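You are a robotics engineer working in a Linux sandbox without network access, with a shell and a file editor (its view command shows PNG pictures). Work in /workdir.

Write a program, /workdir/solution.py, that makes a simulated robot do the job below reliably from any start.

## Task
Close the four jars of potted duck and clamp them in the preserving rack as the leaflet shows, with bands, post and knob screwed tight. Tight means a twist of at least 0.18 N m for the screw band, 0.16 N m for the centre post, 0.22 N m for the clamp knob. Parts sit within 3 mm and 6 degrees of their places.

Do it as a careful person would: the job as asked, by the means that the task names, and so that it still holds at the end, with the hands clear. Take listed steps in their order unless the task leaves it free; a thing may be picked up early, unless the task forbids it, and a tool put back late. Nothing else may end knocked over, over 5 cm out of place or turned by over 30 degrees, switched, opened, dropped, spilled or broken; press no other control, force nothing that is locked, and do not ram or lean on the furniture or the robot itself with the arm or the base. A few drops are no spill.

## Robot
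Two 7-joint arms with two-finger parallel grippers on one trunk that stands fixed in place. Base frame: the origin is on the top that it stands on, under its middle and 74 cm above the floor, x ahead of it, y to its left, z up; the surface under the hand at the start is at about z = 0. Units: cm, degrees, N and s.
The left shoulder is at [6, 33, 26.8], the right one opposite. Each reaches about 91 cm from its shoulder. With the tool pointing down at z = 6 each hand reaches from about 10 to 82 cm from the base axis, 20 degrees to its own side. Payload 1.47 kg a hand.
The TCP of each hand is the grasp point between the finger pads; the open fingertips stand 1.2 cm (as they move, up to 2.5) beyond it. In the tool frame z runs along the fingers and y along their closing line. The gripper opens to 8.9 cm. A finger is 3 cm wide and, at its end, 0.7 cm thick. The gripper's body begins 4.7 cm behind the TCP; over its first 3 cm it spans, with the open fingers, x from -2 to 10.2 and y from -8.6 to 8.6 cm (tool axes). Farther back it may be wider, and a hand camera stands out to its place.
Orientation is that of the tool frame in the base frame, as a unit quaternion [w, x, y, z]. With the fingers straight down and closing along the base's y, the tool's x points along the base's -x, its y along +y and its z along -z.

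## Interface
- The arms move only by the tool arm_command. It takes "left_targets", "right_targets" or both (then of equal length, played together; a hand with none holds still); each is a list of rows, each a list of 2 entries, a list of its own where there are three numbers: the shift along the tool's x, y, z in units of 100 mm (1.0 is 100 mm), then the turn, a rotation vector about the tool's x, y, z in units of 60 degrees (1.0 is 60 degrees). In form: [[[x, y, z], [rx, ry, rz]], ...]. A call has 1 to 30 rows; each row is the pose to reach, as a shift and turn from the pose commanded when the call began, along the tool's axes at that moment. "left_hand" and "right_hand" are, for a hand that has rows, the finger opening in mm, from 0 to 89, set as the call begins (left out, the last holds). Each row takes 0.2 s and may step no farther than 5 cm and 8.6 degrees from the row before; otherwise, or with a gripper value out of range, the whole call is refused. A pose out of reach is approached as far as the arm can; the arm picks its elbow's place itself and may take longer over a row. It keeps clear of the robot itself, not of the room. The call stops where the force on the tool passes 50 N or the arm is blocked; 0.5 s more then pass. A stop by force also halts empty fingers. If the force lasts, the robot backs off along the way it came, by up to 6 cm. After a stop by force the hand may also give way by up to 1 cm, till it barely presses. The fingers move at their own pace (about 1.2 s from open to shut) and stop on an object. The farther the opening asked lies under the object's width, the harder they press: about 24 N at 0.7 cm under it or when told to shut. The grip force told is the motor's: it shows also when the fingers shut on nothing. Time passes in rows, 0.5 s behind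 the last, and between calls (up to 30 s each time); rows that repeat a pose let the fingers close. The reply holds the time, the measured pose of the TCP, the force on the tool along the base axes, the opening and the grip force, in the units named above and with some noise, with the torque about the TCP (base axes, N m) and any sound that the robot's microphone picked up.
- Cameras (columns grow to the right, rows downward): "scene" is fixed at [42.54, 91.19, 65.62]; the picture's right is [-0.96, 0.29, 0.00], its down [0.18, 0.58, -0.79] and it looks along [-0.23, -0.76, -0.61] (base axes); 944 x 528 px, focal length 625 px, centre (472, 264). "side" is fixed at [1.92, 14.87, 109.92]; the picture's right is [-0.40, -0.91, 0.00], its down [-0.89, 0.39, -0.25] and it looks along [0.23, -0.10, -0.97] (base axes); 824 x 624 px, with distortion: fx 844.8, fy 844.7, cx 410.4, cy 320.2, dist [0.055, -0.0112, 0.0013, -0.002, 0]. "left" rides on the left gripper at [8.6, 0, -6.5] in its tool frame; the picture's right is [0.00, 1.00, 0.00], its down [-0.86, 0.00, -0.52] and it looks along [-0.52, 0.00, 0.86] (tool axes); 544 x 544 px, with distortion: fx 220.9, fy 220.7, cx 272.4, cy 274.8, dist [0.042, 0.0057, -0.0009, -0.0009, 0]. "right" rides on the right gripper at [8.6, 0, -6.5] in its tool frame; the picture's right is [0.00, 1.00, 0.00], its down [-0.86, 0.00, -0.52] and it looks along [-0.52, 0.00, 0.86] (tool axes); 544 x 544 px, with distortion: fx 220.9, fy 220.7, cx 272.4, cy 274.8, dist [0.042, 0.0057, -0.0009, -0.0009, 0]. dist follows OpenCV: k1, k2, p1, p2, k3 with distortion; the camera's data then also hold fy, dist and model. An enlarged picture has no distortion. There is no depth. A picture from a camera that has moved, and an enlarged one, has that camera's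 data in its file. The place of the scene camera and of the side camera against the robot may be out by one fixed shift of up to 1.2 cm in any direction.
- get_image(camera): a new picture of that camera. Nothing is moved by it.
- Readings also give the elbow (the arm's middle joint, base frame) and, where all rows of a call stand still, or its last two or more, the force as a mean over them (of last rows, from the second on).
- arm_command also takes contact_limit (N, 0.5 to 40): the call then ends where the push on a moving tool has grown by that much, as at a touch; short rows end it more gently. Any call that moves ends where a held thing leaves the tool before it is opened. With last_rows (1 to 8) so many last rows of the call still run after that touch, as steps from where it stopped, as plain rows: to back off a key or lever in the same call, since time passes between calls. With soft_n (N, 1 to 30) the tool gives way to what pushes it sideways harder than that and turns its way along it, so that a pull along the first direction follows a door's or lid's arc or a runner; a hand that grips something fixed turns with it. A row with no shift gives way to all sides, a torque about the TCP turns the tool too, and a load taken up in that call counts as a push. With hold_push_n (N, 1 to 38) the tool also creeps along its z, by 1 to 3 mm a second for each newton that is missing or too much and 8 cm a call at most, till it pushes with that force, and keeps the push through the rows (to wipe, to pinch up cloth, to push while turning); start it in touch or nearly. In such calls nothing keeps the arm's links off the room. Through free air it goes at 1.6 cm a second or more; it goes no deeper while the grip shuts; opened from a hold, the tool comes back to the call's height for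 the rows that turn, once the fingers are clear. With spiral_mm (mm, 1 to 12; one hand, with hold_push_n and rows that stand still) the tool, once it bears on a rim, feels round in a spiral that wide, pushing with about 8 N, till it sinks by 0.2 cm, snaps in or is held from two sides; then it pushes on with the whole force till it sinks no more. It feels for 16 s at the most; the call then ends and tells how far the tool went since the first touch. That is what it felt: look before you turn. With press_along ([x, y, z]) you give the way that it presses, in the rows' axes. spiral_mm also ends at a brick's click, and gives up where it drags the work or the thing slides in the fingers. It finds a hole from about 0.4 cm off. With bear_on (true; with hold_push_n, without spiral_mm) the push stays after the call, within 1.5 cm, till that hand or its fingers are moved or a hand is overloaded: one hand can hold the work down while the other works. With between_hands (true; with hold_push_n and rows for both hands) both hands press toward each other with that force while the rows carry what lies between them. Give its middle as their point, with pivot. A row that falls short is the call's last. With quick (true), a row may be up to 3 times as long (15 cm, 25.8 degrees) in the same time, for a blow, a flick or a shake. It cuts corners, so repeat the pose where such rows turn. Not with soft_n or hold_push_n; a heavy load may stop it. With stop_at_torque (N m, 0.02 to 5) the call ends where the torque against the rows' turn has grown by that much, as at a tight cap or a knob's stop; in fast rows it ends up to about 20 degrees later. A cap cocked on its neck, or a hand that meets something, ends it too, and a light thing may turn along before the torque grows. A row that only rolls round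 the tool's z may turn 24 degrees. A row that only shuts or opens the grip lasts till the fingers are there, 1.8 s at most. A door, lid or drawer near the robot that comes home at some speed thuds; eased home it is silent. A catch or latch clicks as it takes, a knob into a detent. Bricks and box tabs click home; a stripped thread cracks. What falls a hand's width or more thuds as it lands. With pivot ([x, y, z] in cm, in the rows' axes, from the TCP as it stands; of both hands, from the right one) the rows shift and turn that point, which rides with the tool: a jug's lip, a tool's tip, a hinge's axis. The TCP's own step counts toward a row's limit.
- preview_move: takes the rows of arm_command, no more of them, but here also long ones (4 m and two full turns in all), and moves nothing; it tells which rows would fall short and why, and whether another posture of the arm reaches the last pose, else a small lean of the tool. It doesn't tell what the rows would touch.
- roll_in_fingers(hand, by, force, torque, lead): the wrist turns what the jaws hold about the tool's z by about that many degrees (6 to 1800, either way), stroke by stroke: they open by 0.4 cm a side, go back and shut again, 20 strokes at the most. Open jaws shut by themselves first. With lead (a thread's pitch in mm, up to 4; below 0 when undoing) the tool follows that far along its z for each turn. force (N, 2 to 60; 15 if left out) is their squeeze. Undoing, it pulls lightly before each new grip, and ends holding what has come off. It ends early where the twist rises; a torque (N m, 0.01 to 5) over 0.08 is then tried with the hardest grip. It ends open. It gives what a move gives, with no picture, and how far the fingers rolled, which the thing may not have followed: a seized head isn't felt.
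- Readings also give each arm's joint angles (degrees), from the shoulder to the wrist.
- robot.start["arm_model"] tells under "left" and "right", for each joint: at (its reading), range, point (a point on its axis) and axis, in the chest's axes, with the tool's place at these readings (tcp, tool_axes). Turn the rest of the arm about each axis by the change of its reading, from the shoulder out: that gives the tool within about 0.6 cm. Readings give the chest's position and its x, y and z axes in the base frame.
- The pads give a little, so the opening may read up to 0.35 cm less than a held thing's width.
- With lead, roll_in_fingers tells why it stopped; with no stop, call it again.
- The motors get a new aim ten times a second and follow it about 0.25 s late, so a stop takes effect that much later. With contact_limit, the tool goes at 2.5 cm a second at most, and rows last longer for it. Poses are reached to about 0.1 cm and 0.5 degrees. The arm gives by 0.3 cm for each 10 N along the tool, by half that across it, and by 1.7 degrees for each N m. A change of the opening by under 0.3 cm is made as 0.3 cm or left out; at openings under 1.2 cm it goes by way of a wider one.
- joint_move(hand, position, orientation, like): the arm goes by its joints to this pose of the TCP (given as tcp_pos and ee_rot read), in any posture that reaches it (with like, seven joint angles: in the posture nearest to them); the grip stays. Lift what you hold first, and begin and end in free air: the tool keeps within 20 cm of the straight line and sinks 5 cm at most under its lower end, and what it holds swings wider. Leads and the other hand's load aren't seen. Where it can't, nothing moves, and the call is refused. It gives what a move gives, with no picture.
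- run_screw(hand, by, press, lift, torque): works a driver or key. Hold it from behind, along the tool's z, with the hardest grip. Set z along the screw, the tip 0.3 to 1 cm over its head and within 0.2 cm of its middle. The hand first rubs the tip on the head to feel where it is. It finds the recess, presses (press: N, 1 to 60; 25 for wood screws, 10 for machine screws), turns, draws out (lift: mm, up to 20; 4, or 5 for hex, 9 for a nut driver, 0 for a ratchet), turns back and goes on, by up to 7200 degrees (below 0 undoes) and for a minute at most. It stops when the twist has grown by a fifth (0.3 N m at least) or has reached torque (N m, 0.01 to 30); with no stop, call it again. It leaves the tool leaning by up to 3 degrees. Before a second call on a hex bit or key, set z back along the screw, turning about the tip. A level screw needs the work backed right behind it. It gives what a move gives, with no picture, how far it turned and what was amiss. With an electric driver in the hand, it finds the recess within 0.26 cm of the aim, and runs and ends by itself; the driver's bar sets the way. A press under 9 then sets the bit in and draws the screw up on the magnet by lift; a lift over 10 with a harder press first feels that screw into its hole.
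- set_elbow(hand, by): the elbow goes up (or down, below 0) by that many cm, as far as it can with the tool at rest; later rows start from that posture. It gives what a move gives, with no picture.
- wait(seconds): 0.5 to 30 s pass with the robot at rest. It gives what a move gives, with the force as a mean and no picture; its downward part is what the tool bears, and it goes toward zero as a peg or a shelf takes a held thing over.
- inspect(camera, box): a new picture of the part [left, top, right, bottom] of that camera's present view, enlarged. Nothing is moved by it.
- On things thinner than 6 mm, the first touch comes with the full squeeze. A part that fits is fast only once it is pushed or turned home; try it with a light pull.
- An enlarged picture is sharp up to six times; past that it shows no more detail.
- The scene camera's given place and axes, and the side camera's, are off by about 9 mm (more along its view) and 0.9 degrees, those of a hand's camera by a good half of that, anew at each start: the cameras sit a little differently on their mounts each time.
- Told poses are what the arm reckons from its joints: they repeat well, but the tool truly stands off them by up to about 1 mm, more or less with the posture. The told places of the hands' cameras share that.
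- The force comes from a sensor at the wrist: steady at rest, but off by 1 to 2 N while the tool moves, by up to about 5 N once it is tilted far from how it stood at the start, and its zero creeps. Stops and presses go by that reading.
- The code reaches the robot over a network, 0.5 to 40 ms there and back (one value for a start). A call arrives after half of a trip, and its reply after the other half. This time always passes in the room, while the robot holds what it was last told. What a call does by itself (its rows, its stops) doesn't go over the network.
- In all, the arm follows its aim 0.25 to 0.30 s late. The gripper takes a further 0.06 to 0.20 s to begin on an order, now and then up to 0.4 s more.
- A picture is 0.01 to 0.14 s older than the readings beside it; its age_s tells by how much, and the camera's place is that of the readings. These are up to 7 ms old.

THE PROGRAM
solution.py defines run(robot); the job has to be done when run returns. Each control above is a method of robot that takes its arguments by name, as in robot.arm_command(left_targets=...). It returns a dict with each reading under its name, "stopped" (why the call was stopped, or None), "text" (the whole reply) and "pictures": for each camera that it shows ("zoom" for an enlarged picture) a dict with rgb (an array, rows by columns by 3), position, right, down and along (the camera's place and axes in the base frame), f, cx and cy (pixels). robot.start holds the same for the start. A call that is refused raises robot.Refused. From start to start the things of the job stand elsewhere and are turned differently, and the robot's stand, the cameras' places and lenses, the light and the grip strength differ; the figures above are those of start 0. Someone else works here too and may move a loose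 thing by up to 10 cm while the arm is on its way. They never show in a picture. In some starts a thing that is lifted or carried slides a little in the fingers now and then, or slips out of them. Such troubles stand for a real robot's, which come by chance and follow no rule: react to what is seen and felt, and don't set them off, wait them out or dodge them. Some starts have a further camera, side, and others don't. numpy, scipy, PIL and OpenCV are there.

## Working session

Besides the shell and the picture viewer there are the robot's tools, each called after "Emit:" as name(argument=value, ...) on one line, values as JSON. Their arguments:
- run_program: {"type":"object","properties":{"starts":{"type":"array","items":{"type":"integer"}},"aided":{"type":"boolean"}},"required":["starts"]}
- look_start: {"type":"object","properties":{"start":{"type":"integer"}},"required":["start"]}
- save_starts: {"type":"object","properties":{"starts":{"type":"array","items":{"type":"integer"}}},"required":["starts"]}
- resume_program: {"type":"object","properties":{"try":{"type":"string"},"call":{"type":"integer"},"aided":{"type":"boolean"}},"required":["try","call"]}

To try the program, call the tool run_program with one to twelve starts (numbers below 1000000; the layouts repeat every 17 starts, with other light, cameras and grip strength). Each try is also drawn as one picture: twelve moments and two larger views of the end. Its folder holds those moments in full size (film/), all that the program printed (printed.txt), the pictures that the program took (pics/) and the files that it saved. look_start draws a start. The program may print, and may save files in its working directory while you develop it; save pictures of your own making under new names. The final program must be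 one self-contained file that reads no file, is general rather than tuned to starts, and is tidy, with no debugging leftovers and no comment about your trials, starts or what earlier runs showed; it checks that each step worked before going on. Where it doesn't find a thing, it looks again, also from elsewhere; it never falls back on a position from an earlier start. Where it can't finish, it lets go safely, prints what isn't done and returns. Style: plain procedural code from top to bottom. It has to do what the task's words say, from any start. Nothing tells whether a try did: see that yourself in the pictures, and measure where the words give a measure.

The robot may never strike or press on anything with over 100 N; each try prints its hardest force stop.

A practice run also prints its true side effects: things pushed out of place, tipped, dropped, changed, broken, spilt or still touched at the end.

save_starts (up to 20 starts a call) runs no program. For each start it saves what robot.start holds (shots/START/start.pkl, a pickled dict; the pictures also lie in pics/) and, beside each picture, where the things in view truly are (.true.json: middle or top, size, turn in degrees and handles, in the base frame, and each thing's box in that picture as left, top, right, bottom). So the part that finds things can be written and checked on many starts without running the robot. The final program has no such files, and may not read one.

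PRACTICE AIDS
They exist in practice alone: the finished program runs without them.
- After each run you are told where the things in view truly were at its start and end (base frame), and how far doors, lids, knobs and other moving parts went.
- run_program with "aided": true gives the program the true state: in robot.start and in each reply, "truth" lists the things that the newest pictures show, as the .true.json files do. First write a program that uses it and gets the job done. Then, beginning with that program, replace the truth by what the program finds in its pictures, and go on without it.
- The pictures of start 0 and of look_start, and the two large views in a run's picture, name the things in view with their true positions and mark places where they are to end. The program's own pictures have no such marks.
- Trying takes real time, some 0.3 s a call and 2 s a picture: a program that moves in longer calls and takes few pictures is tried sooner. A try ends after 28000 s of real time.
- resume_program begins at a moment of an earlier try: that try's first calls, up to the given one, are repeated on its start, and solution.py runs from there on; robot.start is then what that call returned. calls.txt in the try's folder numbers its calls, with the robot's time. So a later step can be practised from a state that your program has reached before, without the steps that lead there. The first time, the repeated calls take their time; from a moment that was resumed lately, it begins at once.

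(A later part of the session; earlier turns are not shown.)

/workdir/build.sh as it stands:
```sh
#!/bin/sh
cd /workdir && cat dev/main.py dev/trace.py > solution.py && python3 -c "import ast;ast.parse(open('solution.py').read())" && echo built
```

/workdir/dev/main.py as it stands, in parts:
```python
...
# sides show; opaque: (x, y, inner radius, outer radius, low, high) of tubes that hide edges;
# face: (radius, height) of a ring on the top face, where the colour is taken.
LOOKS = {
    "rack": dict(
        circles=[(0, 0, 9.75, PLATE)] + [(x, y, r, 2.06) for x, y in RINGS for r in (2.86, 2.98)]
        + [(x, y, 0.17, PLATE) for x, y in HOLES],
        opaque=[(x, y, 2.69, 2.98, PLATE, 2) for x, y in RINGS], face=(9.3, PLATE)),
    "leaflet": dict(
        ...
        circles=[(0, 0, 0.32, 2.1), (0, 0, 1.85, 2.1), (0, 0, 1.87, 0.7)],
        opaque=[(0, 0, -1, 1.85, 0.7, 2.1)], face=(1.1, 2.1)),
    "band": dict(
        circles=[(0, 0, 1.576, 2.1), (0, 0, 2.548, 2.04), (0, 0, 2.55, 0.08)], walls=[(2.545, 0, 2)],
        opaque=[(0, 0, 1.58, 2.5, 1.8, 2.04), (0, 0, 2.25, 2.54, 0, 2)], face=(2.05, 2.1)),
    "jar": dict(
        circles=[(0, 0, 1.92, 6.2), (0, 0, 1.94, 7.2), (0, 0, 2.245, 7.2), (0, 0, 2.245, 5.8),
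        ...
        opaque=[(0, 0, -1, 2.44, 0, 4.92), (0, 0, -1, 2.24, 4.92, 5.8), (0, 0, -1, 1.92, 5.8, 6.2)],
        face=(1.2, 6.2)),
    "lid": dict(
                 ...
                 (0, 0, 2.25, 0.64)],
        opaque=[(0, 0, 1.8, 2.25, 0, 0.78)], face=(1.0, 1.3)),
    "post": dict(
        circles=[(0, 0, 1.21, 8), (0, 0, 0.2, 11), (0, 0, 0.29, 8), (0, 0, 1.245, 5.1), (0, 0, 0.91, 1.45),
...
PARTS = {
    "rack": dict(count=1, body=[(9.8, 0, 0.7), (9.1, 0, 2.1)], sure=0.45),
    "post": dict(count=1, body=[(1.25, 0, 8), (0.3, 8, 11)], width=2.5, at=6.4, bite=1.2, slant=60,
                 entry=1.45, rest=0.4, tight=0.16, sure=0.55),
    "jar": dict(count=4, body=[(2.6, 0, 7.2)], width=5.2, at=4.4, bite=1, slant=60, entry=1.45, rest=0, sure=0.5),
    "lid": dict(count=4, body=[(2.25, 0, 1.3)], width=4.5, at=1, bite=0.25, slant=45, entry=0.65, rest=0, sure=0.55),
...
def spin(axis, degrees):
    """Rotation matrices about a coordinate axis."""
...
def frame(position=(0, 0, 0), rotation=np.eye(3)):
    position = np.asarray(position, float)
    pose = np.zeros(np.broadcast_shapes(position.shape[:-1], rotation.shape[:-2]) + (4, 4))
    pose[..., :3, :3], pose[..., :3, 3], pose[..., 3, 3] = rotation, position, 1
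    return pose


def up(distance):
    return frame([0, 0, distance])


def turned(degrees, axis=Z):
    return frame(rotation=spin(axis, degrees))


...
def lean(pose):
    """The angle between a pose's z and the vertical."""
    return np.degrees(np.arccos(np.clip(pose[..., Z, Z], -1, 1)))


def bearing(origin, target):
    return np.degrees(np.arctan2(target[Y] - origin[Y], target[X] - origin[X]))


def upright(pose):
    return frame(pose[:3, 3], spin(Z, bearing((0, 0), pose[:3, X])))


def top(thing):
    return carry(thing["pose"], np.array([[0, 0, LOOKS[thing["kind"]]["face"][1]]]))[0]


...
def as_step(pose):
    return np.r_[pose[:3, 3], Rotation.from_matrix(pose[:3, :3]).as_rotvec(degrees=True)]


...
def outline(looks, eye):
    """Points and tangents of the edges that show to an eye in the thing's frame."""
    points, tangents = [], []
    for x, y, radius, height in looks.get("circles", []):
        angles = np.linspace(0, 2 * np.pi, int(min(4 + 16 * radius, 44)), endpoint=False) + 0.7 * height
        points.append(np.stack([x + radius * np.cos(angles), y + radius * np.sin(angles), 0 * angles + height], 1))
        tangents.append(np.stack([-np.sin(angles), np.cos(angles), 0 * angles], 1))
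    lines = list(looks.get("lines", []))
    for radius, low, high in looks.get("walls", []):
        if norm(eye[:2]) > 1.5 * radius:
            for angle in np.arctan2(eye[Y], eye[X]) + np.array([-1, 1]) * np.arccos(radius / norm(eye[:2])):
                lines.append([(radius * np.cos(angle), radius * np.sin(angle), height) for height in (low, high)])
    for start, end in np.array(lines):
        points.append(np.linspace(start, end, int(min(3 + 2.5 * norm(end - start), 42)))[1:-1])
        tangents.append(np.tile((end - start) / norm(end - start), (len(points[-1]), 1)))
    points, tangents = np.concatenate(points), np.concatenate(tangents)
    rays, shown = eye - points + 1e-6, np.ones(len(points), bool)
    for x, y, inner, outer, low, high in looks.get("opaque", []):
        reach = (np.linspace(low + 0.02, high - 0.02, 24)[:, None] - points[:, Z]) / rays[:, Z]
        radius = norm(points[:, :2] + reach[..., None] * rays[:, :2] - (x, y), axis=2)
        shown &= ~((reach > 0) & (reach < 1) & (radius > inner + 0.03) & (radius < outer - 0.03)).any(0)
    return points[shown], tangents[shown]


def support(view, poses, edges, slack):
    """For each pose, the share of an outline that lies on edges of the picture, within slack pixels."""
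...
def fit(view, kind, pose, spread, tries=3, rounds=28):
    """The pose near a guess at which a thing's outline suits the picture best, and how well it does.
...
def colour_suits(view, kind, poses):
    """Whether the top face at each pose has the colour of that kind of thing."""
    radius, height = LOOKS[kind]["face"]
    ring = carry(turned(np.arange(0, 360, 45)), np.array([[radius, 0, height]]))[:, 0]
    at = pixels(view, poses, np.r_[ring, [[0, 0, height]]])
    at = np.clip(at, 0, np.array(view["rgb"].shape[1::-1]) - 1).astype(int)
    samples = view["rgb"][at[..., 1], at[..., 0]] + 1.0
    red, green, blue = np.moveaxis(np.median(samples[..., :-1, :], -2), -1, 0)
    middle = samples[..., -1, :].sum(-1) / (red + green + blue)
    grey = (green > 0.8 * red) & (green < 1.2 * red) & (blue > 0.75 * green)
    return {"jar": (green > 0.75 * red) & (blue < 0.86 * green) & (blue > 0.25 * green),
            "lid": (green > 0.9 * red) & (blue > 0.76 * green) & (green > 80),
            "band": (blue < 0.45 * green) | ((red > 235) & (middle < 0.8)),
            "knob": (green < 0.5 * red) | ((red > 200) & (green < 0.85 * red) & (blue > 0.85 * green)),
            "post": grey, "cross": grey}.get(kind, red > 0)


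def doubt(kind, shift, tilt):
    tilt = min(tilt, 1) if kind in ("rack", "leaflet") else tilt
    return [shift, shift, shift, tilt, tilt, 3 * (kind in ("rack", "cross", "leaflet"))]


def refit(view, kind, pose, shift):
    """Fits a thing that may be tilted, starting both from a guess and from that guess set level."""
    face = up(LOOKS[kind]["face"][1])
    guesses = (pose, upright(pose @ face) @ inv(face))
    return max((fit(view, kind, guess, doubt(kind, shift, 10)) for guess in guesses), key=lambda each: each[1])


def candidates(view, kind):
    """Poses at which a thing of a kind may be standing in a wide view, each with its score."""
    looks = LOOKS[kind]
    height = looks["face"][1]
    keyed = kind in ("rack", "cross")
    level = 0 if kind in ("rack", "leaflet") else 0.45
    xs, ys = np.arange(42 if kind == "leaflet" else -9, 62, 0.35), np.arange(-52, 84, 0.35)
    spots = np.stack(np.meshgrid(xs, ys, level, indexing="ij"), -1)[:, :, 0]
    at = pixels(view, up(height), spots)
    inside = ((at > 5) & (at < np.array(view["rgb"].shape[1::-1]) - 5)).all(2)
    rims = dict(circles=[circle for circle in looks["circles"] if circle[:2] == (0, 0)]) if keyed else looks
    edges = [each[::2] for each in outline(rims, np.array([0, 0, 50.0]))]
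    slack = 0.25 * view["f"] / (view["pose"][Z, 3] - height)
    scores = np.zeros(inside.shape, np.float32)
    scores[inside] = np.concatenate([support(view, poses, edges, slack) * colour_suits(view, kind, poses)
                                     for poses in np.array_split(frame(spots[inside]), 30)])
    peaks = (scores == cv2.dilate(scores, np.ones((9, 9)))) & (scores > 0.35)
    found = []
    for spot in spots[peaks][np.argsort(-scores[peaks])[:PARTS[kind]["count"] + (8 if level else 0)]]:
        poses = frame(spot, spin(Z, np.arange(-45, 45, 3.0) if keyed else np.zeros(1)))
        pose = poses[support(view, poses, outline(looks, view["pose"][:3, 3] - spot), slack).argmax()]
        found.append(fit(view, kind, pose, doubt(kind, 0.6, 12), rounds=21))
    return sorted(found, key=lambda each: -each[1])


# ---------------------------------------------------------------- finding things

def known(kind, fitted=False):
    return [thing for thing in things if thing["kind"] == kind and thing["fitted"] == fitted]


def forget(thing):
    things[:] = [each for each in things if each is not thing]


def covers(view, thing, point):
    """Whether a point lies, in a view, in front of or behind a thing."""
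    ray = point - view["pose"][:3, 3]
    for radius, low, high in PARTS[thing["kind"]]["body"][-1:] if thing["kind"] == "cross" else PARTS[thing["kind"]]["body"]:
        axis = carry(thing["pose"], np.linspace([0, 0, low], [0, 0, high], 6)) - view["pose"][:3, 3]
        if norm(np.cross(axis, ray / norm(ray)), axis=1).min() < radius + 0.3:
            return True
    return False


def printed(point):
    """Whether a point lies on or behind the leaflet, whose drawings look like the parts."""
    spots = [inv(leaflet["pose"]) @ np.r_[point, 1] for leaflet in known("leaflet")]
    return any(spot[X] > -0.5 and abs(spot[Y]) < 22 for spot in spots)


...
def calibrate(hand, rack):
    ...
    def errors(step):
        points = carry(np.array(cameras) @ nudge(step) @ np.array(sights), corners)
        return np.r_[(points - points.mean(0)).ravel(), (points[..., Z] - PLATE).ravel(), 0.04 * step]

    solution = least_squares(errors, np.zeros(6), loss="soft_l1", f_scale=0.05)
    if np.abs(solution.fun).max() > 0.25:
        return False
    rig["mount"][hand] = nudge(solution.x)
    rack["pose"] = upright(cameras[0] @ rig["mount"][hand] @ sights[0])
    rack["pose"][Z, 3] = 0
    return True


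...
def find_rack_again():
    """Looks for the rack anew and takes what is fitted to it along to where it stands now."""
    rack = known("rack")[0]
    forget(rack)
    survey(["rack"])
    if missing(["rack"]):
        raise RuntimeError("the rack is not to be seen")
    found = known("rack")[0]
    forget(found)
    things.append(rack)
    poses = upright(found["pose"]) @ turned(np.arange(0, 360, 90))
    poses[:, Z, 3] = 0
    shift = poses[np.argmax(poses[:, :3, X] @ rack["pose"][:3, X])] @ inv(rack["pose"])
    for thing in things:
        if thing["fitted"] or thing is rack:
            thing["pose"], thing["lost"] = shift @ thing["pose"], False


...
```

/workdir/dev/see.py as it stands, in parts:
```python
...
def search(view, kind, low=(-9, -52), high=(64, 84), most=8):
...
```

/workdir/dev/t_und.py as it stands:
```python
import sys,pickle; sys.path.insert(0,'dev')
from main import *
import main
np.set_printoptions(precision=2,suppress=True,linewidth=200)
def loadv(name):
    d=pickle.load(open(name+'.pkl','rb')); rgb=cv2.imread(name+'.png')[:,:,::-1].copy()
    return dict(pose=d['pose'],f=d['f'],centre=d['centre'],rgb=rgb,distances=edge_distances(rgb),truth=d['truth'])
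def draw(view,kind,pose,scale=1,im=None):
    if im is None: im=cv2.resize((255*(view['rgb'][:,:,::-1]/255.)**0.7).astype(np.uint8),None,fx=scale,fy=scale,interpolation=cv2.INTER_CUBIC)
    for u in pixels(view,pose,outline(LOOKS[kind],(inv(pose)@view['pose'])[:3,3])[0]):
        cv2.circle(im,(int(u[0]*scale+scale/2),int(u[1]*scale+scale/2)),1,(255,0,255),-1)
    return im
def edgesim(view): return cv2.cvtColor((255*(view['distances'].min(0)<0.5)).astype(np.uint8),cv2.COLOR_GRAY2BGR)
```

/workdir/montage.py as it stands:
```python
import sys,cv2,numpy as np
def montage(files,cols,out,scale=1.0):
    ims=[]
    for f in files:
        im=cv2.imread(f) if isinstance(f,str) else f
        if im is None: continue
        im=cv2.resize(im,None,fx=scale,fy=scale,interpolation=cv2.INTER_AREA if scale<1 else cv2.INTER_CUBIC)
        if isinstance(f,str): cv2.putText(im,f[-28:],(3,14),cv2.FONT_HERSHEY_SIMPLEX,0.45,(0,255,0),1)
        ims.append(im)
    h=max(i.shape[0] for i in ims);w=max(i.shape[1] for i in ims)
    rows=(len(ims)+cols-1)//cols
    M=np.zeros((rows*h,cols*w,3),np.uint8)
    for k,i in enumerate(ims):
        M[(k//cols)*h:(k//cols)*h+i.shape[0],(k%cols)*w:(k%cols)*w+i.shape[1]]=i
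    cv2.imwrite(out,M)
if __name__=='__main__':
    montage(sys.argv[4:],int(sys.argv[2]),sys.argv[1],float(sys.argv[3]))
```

View /workdir/v/m1.png

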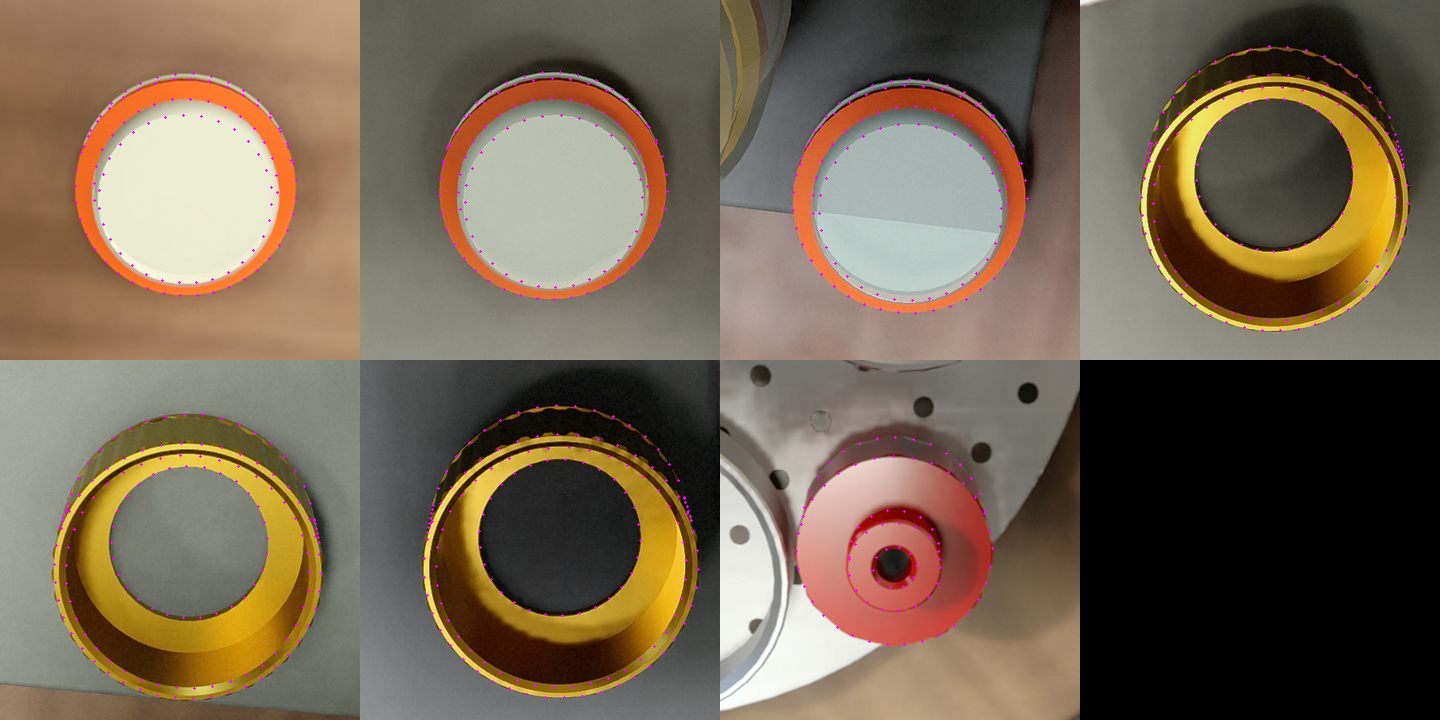

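```bash
cd /workdir; python3 - <<'E'
s=open('dev/main.py').read()
def rep(a,b,n=1):
    global s
    assert s.count(a)==n,(s.count(a),a)
    s=s.replace(a,b)
rep('''# face: (radius, height) of a ring on the top face, where the colour is taken.
''','''# face: (radius, height) of a ring on the top face, where the colour is taken; below: the look from underneath.
''')
rep('''        opaque=[(0, 0, -1, 1.85, 0.7, 2.1)], face=(1.1, 2.1)),
''','''        opaque=[(0, 0, -1, 1.85, 0.7, 2.1)], face=(1.1, 2.1),
        below=dict(circles=[(0, 0, 0.42, 0), (0, 0, 0.86, 0), (0, 0, 0.89, 0.68), (0, 0, 1.86, 0.68), (0, 0, 1.86, 2.1)],
                   opaque=[(0, 0, -1, 1.85, 0.7, 2.1), (0, 0, -1, 0.86, 0, 0.7)])),
''')
rep('''(0, 0, 2.25, 2.54, 0, 2)], face=(2.05, 2.1)),
''','''(0, 0, 2.25, 2.54, 0, 2)], face=(2.05, 2.1),
        below=dict(circles=[(0, 0, 2.52, 0), (0, 0, 2.4, 0), (0, 0, 2.29, 0.13), (0, 0, 1.578, 1.87), (0, 0, 2.548, 2.04)],
                   walls=[(2.545, 0, 2)], opaque=[(0, 0, 1.58, 2.5, 1.9, 2.04), (0, 0, 2.3, 2.54, 0.1, 2)])),
''')
rep('''        opaque=[(0, 0, 1.8, 2.25, 0, 0.78)], face=(1.0, 1.3)),
''','''        opaque=[(0, 0, 1.8, 2.25, 0, 0.78)], face=(1.0, 1.3),
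        below=dict(circles=[(0, 0, 1.74, 0), (0, 0, 1.88, 0.62), (0, 0, 2.25, 0.62), (0, 0, 2.22, 1.25)],
                   opaque=[(0, 0, -1, 2.24, 0.64, 1.25), (0, 0, -1, 1.86, 0.15, 0.62)])),
''')
rep('face=(1.2, 6.2)','face=(1.2, 5.8)')
rep('''    points, tangents = [], []
    for x, y, radius, height in looks.get("circles", []):''','''    looks = looks.get("below", looks) if eye[Z] < 0 else looks
    points, tangents = [], []
    for x, y, radius, height in looks.get("circles", []):''')
rep('''def upright(pose):
    return frame(pose[:3, 3], spin(Z, bearing((0, 0), pose[:3, X])))
''','''def levelled(pose):
    """The pose tipped the least way to stand upright, lie flat or stand on its head."""
    heading = spin(Z, bearing((0, 0), pose[:3, Z]))
    return frame(pose[:3, 3], heading @ spin(Y, (45 - lean(pose)) % 90 - 45) @ heading.T @ pose[:3, :3])
''')
s=s.replace('upright(pose @ face)','levelled(pose @ face)').replace('upright(cameras','levelled(cameras').replace('upright(found','levelled(found')
rep('''def top(thing):''','''def middle(kind, pose):
    return (pose @ up(PARTS[kind]["body"][-1][2] / 2))[..., :3, 3]


def top(thing):''')
rep('''    return sorted(found, key=lambda each: -each[1])

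''','''    return sorted(found, key=lambda each: -each[1])


def strays(view, kind):
    """Poses in which a fallen part may be lying in a wide view, any way up and at any level, each with its score."""
    eye, height = view["pose"][:3, 3], PARTS[kind]["body"][-1][2]
    grid = np.stack(np.mgrid[:view["rgb"].shape[1]:8, :view["rgb"].shape[0]:8], -1)
    rays = np.c_[(grid.reshape(-1, 2) - view["centre"]) / view["f"], np.ones(grid.size // 2)] @ view["pose"][:3, :3].T
    facing = spin(Z, bearing((0, 0), -rays.T)) @ spin(Y, np.degrees(np.arccos(-rays[:, Z] / norm(rays, axis=1))))
    attitudes = [turned(heading) @ turned(tilt, Y) @ up(-height / 2) for tilt in range(0, 181, 20)
                 for heading in np.linspace(0, 360, 1 + int((14 + height) * np.sin(np.radians(tilt))), endpoint=False)]
    scores, poses = np.zeros(len(rays), np.float32), frame(rays)
    for level in (1.5, 3.5, 6, 9):
        spots = eye + rays * (level - eye[Z]) / np.minimum(rays[:, Z:], -0.01)
        near = np.flatnonzero((np.abs(spots[:, X] - 28) < 40) & (norm(spots - eye, axis=1) < 1.6 * eye[Z]))
        for attitude in attitudes:
            tried = frame(spots[near], facing[near]) @ attitude
            suits = colour_suits(view, kind, tried)
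            edges = [each[::2] for each in outline(LOOKS[kind], (inv(attitude) @ up(eye[Z]))[:3, 3])]
            score = support(view, tried[suits], edges, 0.25 * view["f"] / (eye[Z] - level))
            better = score > scores[near[suits]]
            scores[near[suits][better]], poses[near[suits][better]] = score[better], tried[suits][better]
    peaks = np.flatnonzero(scores == cv2.dilate(scores.reshape(grid.shape[:2]), np.ones((5, 5))).ravel())
    found = [fit(view, kind, pose, doubt(kind, 0.8, 12), rounds=21) for pose in poses[peaks[np.argsort(-scores[peaks])[:24]]]]
    return sorted(found, key=lambda each: -each[1])

''')
s=s.replace('    middle = samples[..., -1, :]','    hole = samples[..., -1, :]').replace('(middle < 0.8)','(hole < 0.8)')
open('dev/main.py','w').write(s)
E
grep -n "middle" dev/main.py
cat > dev/t_stray.py <<'E'
import sys,glob,re,time; sys.path.insert(0,'dev'); sys.path.insert(0,'.')
from t_und import *
for run in sys.argv[1:]:
  drops={int(m[1]):m for m in re.finditer(r'DROP (\d+) (\w+) from.*?lands (\[.*?\]) tilt (\d+)',open(run+'/printed.txt').read())}
  for f in sorted(glob.glob(run+'/d*_wide.pkl')):
    n,kind=f.split('/')[-1].split('_')[:2]; m=drops[int(n[1:])]; c=np.array(eval(m[3]))
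    if c[2]<-5 or kind=='cross': continue
    v=loadv(f[:-4]); t0=time.time(); found=strays(v,kind)
    pickle.dump(found,open(f[:-4]+'_strays.pk','wb'))
    others=[np.array(t['centre']) for t in v['truth'] if kind in t['name'] and norm(c-t['centre'])>0.5]
    good=[(p,s) for p,s in found if norm(middle(kind,p)-c)<2]
    bad=[(p,s) for p,s in found if norm(middle(kind,p)-c)>=2 and all(norm(middle(kind,p)-o)>2 for o in others)]
    print(run[-2:],n,kind,'tilt',m[4],'z',c[2],'| good',[('%.2f'%s,'%.0f'%lean(p),'%.1f'%norm(middle(kind,p)-c)) for p,s in good[:2]],'| bad',['%.2f %s %.0f'%(s,middle(kind,p).round(0),lean(p)) for p,s in bad[:3]],'%.0fs'%(time.time()-t0),flush=True)
E
export OMP_NUM_THREADS=1; (timeout 560 python3 dev/t_stray.py runs/022_start0 runs/022_start8 > v/s0.txt 2>&1 &) ; timeout 560 python3 dev/t_stray.py runs/022_start3 runs/022_start5 > v/s1.txt 2>&1; cat v/s0.txt v/s1.txt
```

```text
4:origin in the middle of its underside and z along its axis.
163:def middle(kind, pose):
321:    middle = forward(hand, np.array([start, target]))[0][:, :3, 3].mean(0)
323:    for x, z in ((middle[X], middle[Z] + 3), (middle[X] + 8, middle[Z] + 3), (36, 30), (30, 38)):
324:        options = postures(hand, frame([x, middle[Y], z], halfway[:3, :3]))
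470:    middle = np.clip((at.min(0) + at.max(0)) / 2, half, size - half)
471:    return as_view(hand, enlarged(hand, np.r_[middle - half, middle + half]))
t0 d00 lid tilt 0 z 0.7 | good [('0.73', '150', '0.6')] | bad ['0.76 [ 1. -2.  6.] 82', '0.75 [44. 33.  9.] 111', '0.75 [46. 35.  8.] 111'] 26s
t0 d01 lid tilt 0 z 1.6 | good [] | bad ['0.75 [24.  1.  4.] 152', '0.73 [35.  9. 10.] 30', '0.72 [50. 38.  9.] 113'] 28s
t0 d02 lid tilt 0 z 0.7 | good [('0.89', '151', '0.3')] | bad ['0.78 [39. 19. 10.] 45', '0.77 [ 2. -4.  9.] 109', '0.69 [25.  6.  9.] 5'] 24s
t0 d03 lid tilt 180 z 0.7 | good [('0.86', '173', '0.5')] | bad ['0.81 [-0. -3.  9.] 81', '0.68 [11. -6.  3.] 155', '0.65 [4. 1. 9.] 104'] 18s
t0 d04 band tilt 172 z 2.3 | good [('0.79', '172', '0.1')] | bad ['0.80 [36. -4.  6.] 97', '0.74 [16. -1.  8.] 51', '0.71 [17. -3.  9.] 50'] 14s
t0 d06 band tilt 0 z 2.0 | good [('0.93', '13', '0.6')] | bad ['0.71 [36. -2.  0.] 118', '0.71 [43. 21. 10.] 53', '0.68 [44. 27.  4.] 55'] 13s
t0 d08 knob tilt 180 z 1.7 | good [('0.79', '12', '0.9'), ('0.66', '85', '1.9')] | bad ['0.76 [43. 17. 11.] 4', '0.75 [38. 38.  2.] 96', '0.69 [38.  9.  9.] 97'] 11s
t0 d10 post tilt 90 z 2.2 | good [('0.62', '158', '1.5')] | bad ['0.68 [26. 11.  9.] 128', '0.66 [47. 32.  8.] 148', '0.64 [38. 21.  9.] 136'] 53s
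t0 d11 jar tilt 91 z 3.2 | good [('0.65', '89', '1.5'), ('0.43', '173', '1.8')] | bad ['0.82 [30. -1.  0.] 151', '0.79 [17. 48.  2.] 139', '0.71 [ 19. -10.   0.] 138'] 46s
t0 d12 jar tilt 90 z 3.2 | good [('0.50', '156', '1.8'), ('0.45', '152', '1.7')] | bad ['0.87 [35. 39.  2.] 155', '0.79 [30. -1.  0.] 147', '0.77 [18. 57.  2.] 132'] 45s
t0 d13 jar tilt 90 z 2.6 | good [('0.57', '89', '0.1')] | bad ['0.80 [30. -1. -0.] 149', '0.70 [ 19. -10.   0.] 137', '0.69 [17. 24.  1.] 146'] 48s
t0 d14 jar tilt 90 z 2.6 | good [('0.49', '156', '1.3')] | bad ['0.67 [ 3. 62.  4.] 41', '0.64 [-0. 12.  3.] 131', '0.63 [ 4. 60.  4.] 44'] 47s
t8 d00 lid tilt 0 z 0.7 | good [('0.74', '12', '0.2')] | bad ['0.77 [57. 11.  9.] 50', '0.77 [-9. -6.  9.] 144', '0.75 [57. 11.  9.] 50'] 33s
t3 d01 lid tilt 1 z 0.7 | good [] | bad ['0.80 [63.  7.  9.] 81', '0.79 [48.  7. 10.] 23', '0.79 [58.  5.  9.] 92'] 25s
t3 d02 lid tilt 180 z 1.6 | good [('0.83', '175', '0.3')] | bad ['0.86 [50. 16.  6.] 64', '0.75 [57.  5.  9.] 53', '0.73 [58.  8.  9.] 131'] 25s
t3 d03 lid tilt 23 z 1.3 | good [('0.76', '160', '0.1')] | bad ['0.87 [-2. -2. 10.] 108', '0.74 [32.  2.  9.] 31', '0.74 [-3. -2.  1.] 104'] 25s
t3 d04 band tilt 150 z 3.1 | good [('0.79', '151', '0.2')] | bad ['0.76 [54.  3.  2.] 80', '0.69 [60. 33.  9.] 66', '0.68 [47. 24.  9.] 40'] 13s
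t3 d05 band tilt 4 z 1.9 | good [('0.89', '14', '0.8')] | bad ['0.71 [41. -1.  3.] 98', '0.69 [53. 40.  9.] 106', '0.68 [54. 44.  8.] 107'] 14s
t3 d06 band tilt 180 z 2.0 | good [('0.84', '178', '0.2')] | bad ['0.67 [35. -2.  4.] 134', '0.61 [55.  3.  4.] 94', '0.60 [55.  3.  3.] 94'] 13s
t3 d07 band tilt 180 z 2.0 | good [('0.81', '42', '1.7')] | bad ['0.67 [ 16. -15.   0.] 50', '0.66 [ 26. -61.   2.] 48', '0.64 [ 34. -55.   9.] 47'] 14s
t3 d10 post tilt 0 z 6.4 | good [] | bad ['0.77 [41. 10.  9.] 36', '0.73 [22.  3.  9.] 128', '0.69 [54. 23. 10.] 20'] 49s
t3 d11 jar tilt 90 z 2.6 | good [] | bad ['0.79 [45. 39.  2.] 142', '0.78 [ 40. -13.   0.] 140', '0.68 [54. 21.  4.] 93'] 34s
t3 d13 jar tilt 0 z 4.5 | good [('0.80', '13', '1.5')] | bad ['0.78 [34. 46.  3.] 18', '0.63 [ 9. 15.  9.] 123', '0.62 [10. 24.  7.] 49'] 47s
t3 d14 jar tilt 90 z 2.6 | good [] | bad ['0.89 [31. 44.  2.] 144', '0.64 [26. 36.  8.] 46', '0.59 [57. 26.  9.] 88'] 42s
t5 d00 lid tilt 180 z 1.6 | good [('0.93', '176', '0.2')] | bad ['0.79 [43. 30. 10.] 23', '0.76 [57. 24.  3.] 82', '0.75 [56. 31.  9.] 81'] 27s
t5 d02 lid tilt 5 z 0.8 | good [('0.85', '152', '0.1')] | bad ['0.79 [40. 15. 10.] 22', '0.71 [32. 21.  9.] 28', '0.71 [52. 11.  8.] 79'] 30s
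t5 d03 lid tilt 0 z 0.7 | good [('0.87', '7', '0.2')] | bad ['0.76 [39. -3.  2.] 57', '0.73 [24. -1.  6.] 102', '0.70 [33. 18.  9.] 6'] 25s
t5 d04 band tilt 169 z 1.5 | good [('0.80', '169', '0.2')] | bad ['0.72 [32. 49.  9.] 40', '0.71 [15. 38.  1.] 52', '0.68 [32. 55.  6.] 41'] 16s
t5 d05 band tilt 18 z 2.7 | good [('0.87', '21', '0.7')] | bad ['0.68 [11. -1.  5.] 132', '0.64 [34. 15.  6.] 153', '0.60 [43. 47.  7.] 89'] 16s
t5 d06 band tilt 180 z 2.0 | good [('0.84', '179', '0.2')] | bad ['0.81 [40. -5.  1.] 82', '0.67 [39. 24.  9.] 40', '0.64 [38. 34.  1.] 39'] 17s
```

```bash
cd /workdir; cat > dev/t_side.py <<'E'
import sys,re; sys.path.insert(0,'dev'); sys.path.insert(0,'.')
from t_und import *
from montage import montage
S=[('0','11','jar'),('0','12','jar'),('0','13','jar'),('0','14','jar'),('3','11','jar'),('3','14','jar'),('0','10','post')]
def truepose(run,n,kind,views):
    m=re.search(r'DROP %d \w+ from.*?lands (\[.*?\]) tilt (\d+)'%int(n),open(run+'/printed.txt').read()); c=np.array(eval(m[1])); H=PARTS[kind]['body'][-1][2]
    ps=frame(c)@turned(np.arange(0,360,2.))@turned(90,Y)@up(-H/2)
    sc=[sum(float(support(v,p,outline(LOOKS[kind],(inv(p)@v['pose'])[:3,3]),8)) for v in views) for p in ps]
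    return ps[np.argmax(sc)]
if __name__=='__main__':
  ims=[];acc=0;accw=0;rs=np.arange(1.5,2.8,0.02); hs=np.arange(-0.1,7.4,0.05); store={}
  for s,n,kind in S:
    run='runs/022_start'+s; vs=[loadv('%s/d%s_%s_close%d'%(run,n,kind,c)) for c in (0,1)]
    p0=truepose(run,n,kind,vs); store[s,n]=p0
    for v in vs:
        p,sc=fit(v,kind,p0,[.1,.2,.2,2,.3,0]); p2,sc2=fit(v,kind,p0,doubt(kind,0.4,10))
        print(s,n,kind,'%.2f'%sc,as_step(inv(p0)@p),'free %.2f'%sc2,as_step(inv(p0)@p2))
        ims.append(draw(v,kind,p))
        if kind=='jar':
            eye=(inv(p)@v['pose'])[:3,3]
            def near(r,h):
                P,T=outline(dict(circles=[(0,0,r,h)]),eye); k=P[:,:2]@eye[:2]>0.2*r*norm(eye[:2]); return P[k],T[k]
            acc=acc+np.array([[support(v,p,near(r,h),1.5) for r in rs] for h in hs])/12
            accw=accw+np.array([[support(v,p,outline(dict(walls=[(r,*z)]),eye),1.5) for r in rs] for z in ((0.5,4.8),(5.9,7.1))])/12
  pk=(acc==cv2.dilate(acc,np.ones((5,9))))&(acc>0.25)
  print(sorted([(round(float(acc[i,j]),2),round(float(rs[j]),2),round(float(hs[i]),2)) for i,j in zip(*np.nonzero(pk))],reverse=True))
  print(np.c_[rs,accw.T][14:62].T)
  pickle.dump(store,open('dev/lying.pk','wb'))
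  montage(ims,5,'v/m1.png',0.62)
E
OMP_NUM_THREADS=1 python3 dev/t_side.py
```

```text
0 11 jar 0.60 [ 0.01 -0.05  0.04  0.23 -0.13  0.  ] free 0.61 [ 0.06 -0.04  0.03  0.3  -0.68 -0.  ]
0 11 jar 0.64 [-0.03 -0.08  0.03  0.    0.09 -0.  ] free 0.64 [-0.05 -0.08  0.03 -0.12  0.32 -0.  ]
0 12 jar 0.58 [-0.03 -0.07  0.05  0.15  0.08  0.  ] free 0.58 [-0.04 -0.08  0.05  0.07  0.2   0.  ]
0 12 jar 0.66 [-0.06 -0.06  0.03 -0.2   0.25  0.  ] free 0.67 [-0.06 -0.06  0.03 -0.2   0.25  0.  ]
0 13 jar 0.65 [ 0.01 -0.03 -0.01 -0.33 -0.24 -0.  ] free 0.65 [ 0.   -0.04 -0.01 -0.42 -0.35  0.  ]
0 13 jar 0.65 [ 0.    0.   -0.06 -0.41 -0.06  0.  ] free 0.65 [ 0.01 -0.   -0.05 -0.48 -0.27 -0.  ]
0 14 jar 0.61 [ 0.01  0.    0.08 -0.03 -0.04  0.  ] free 0.61 [ 0.05  0.    0.07 -0.12 -0.27 -0.  ]
0 14 jar 0.63 [-0.    0.01  0.07 -0.14 -0.3   0.  ] free 0.64 [ 0.01  0.    0.08 -0.26 -0.45  0.  ]
3 11 jar 0.57 [-0.01  0.21  0.02  1.53 -0.25  0.  ] free 0.58 [ 0.02  0.21  0.02  1.51 -0.33 -0.  ]
3 11 jar 0.62 [-0.07  0.13  0.01  1.18  0.16  0.  ] free 0.62 [-0.08  0.13  0.01  1.19  0.2   0.  ]
3 14 jar 0.62 [-0.05  0.07 -0.15  0.38  0.14  0.  ] free 0.62 [-0.09  0.08 -0.15  0.42  0.31  0.  ]
3 14 jar 0.52 [-0.1  -0.01 -0.14  0.15  0.32  0.  ] free 0.51 [-0.27 -0.04 -0.22  0.69 -0.72  0.  ]
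0 10 post 0.60 [ 0.13  0.06 -0.02  0.78 -0.   -0.  ] free 0.63 [ 0.1   0.05 -0.02  0.65  0.79 -0.  ]
0 10 post 0.68 [ 0.07  0.11 -0.01  1.   -0.11  0.  ] free 0.70 [ 0.23  0.16 -0.02  1.23 -0.98  0.  ]
[(0.81, 2.42, 4.8), (0.81, 1.92, 6.2), (0.79, 2.34, 0.4), (0.78, 2.24, 7.2), (0.69, 2.6, 0.15), (0.69, 2.46, 0.0), (0.65, 1.94, 7.2), (0.54, 2.12, 0.3), (0.39, 2.64, 2.2), (0.38, 2.62, 4.2), (0.25, 2.58, 5.2)]
[[1.78 1.8  1.82 1.84 1.86 1.88 1.9  1.92 1.94 1.96 1.98 2.   2.02 2.04 2.06 2.08 2.1  2.12 2.14 2.16 2.18 2.2  2.22 2.24 2.26 2.28 2.3  2.32 2.34 2.36 2.38 2.4  2.42 2.44 2.46 2.48 2.5  2.52 2.54
  2.56 2.58 2.6  2.62 2.64 2.66 2.68 2.7  2.72]
 [0.18 0.19 0.23 0.25 0.27 0.26 0.25 0.26 0.27 0.25 0.26 0.27 0.29 0.3  0.31 0.32 0.34 0.34 0.32 0.32 0.31 0.3  0.27 0.27 0.31 0.35 0.37 0.39 0.4  0.46 0.55 0.62 0.57 0.5  0.45 0.49 0.51 0.48 0.46
  0.54 0.72 0.8  0.67 0.49 0.34 0.25 0.19 0.15]
 [0.27 0.31 0.34 0.35 0.35 0.37 0.42 0.58 0.68 0.57 0.42 0.3  0.21 0.19 0.22 0.28 0.42 0.56 0.68 0.65 0.54 0.49 0.63 0.77 0.72 0.54 0.36 0.22 0.14 0.1  0.08 0.07 0.07 0.06 0.05 0.06 0.05 0.06 0.07
  0.09 0.08 0.07 0.07 0.06 0.04 0.04 0.04 0.04]]
```

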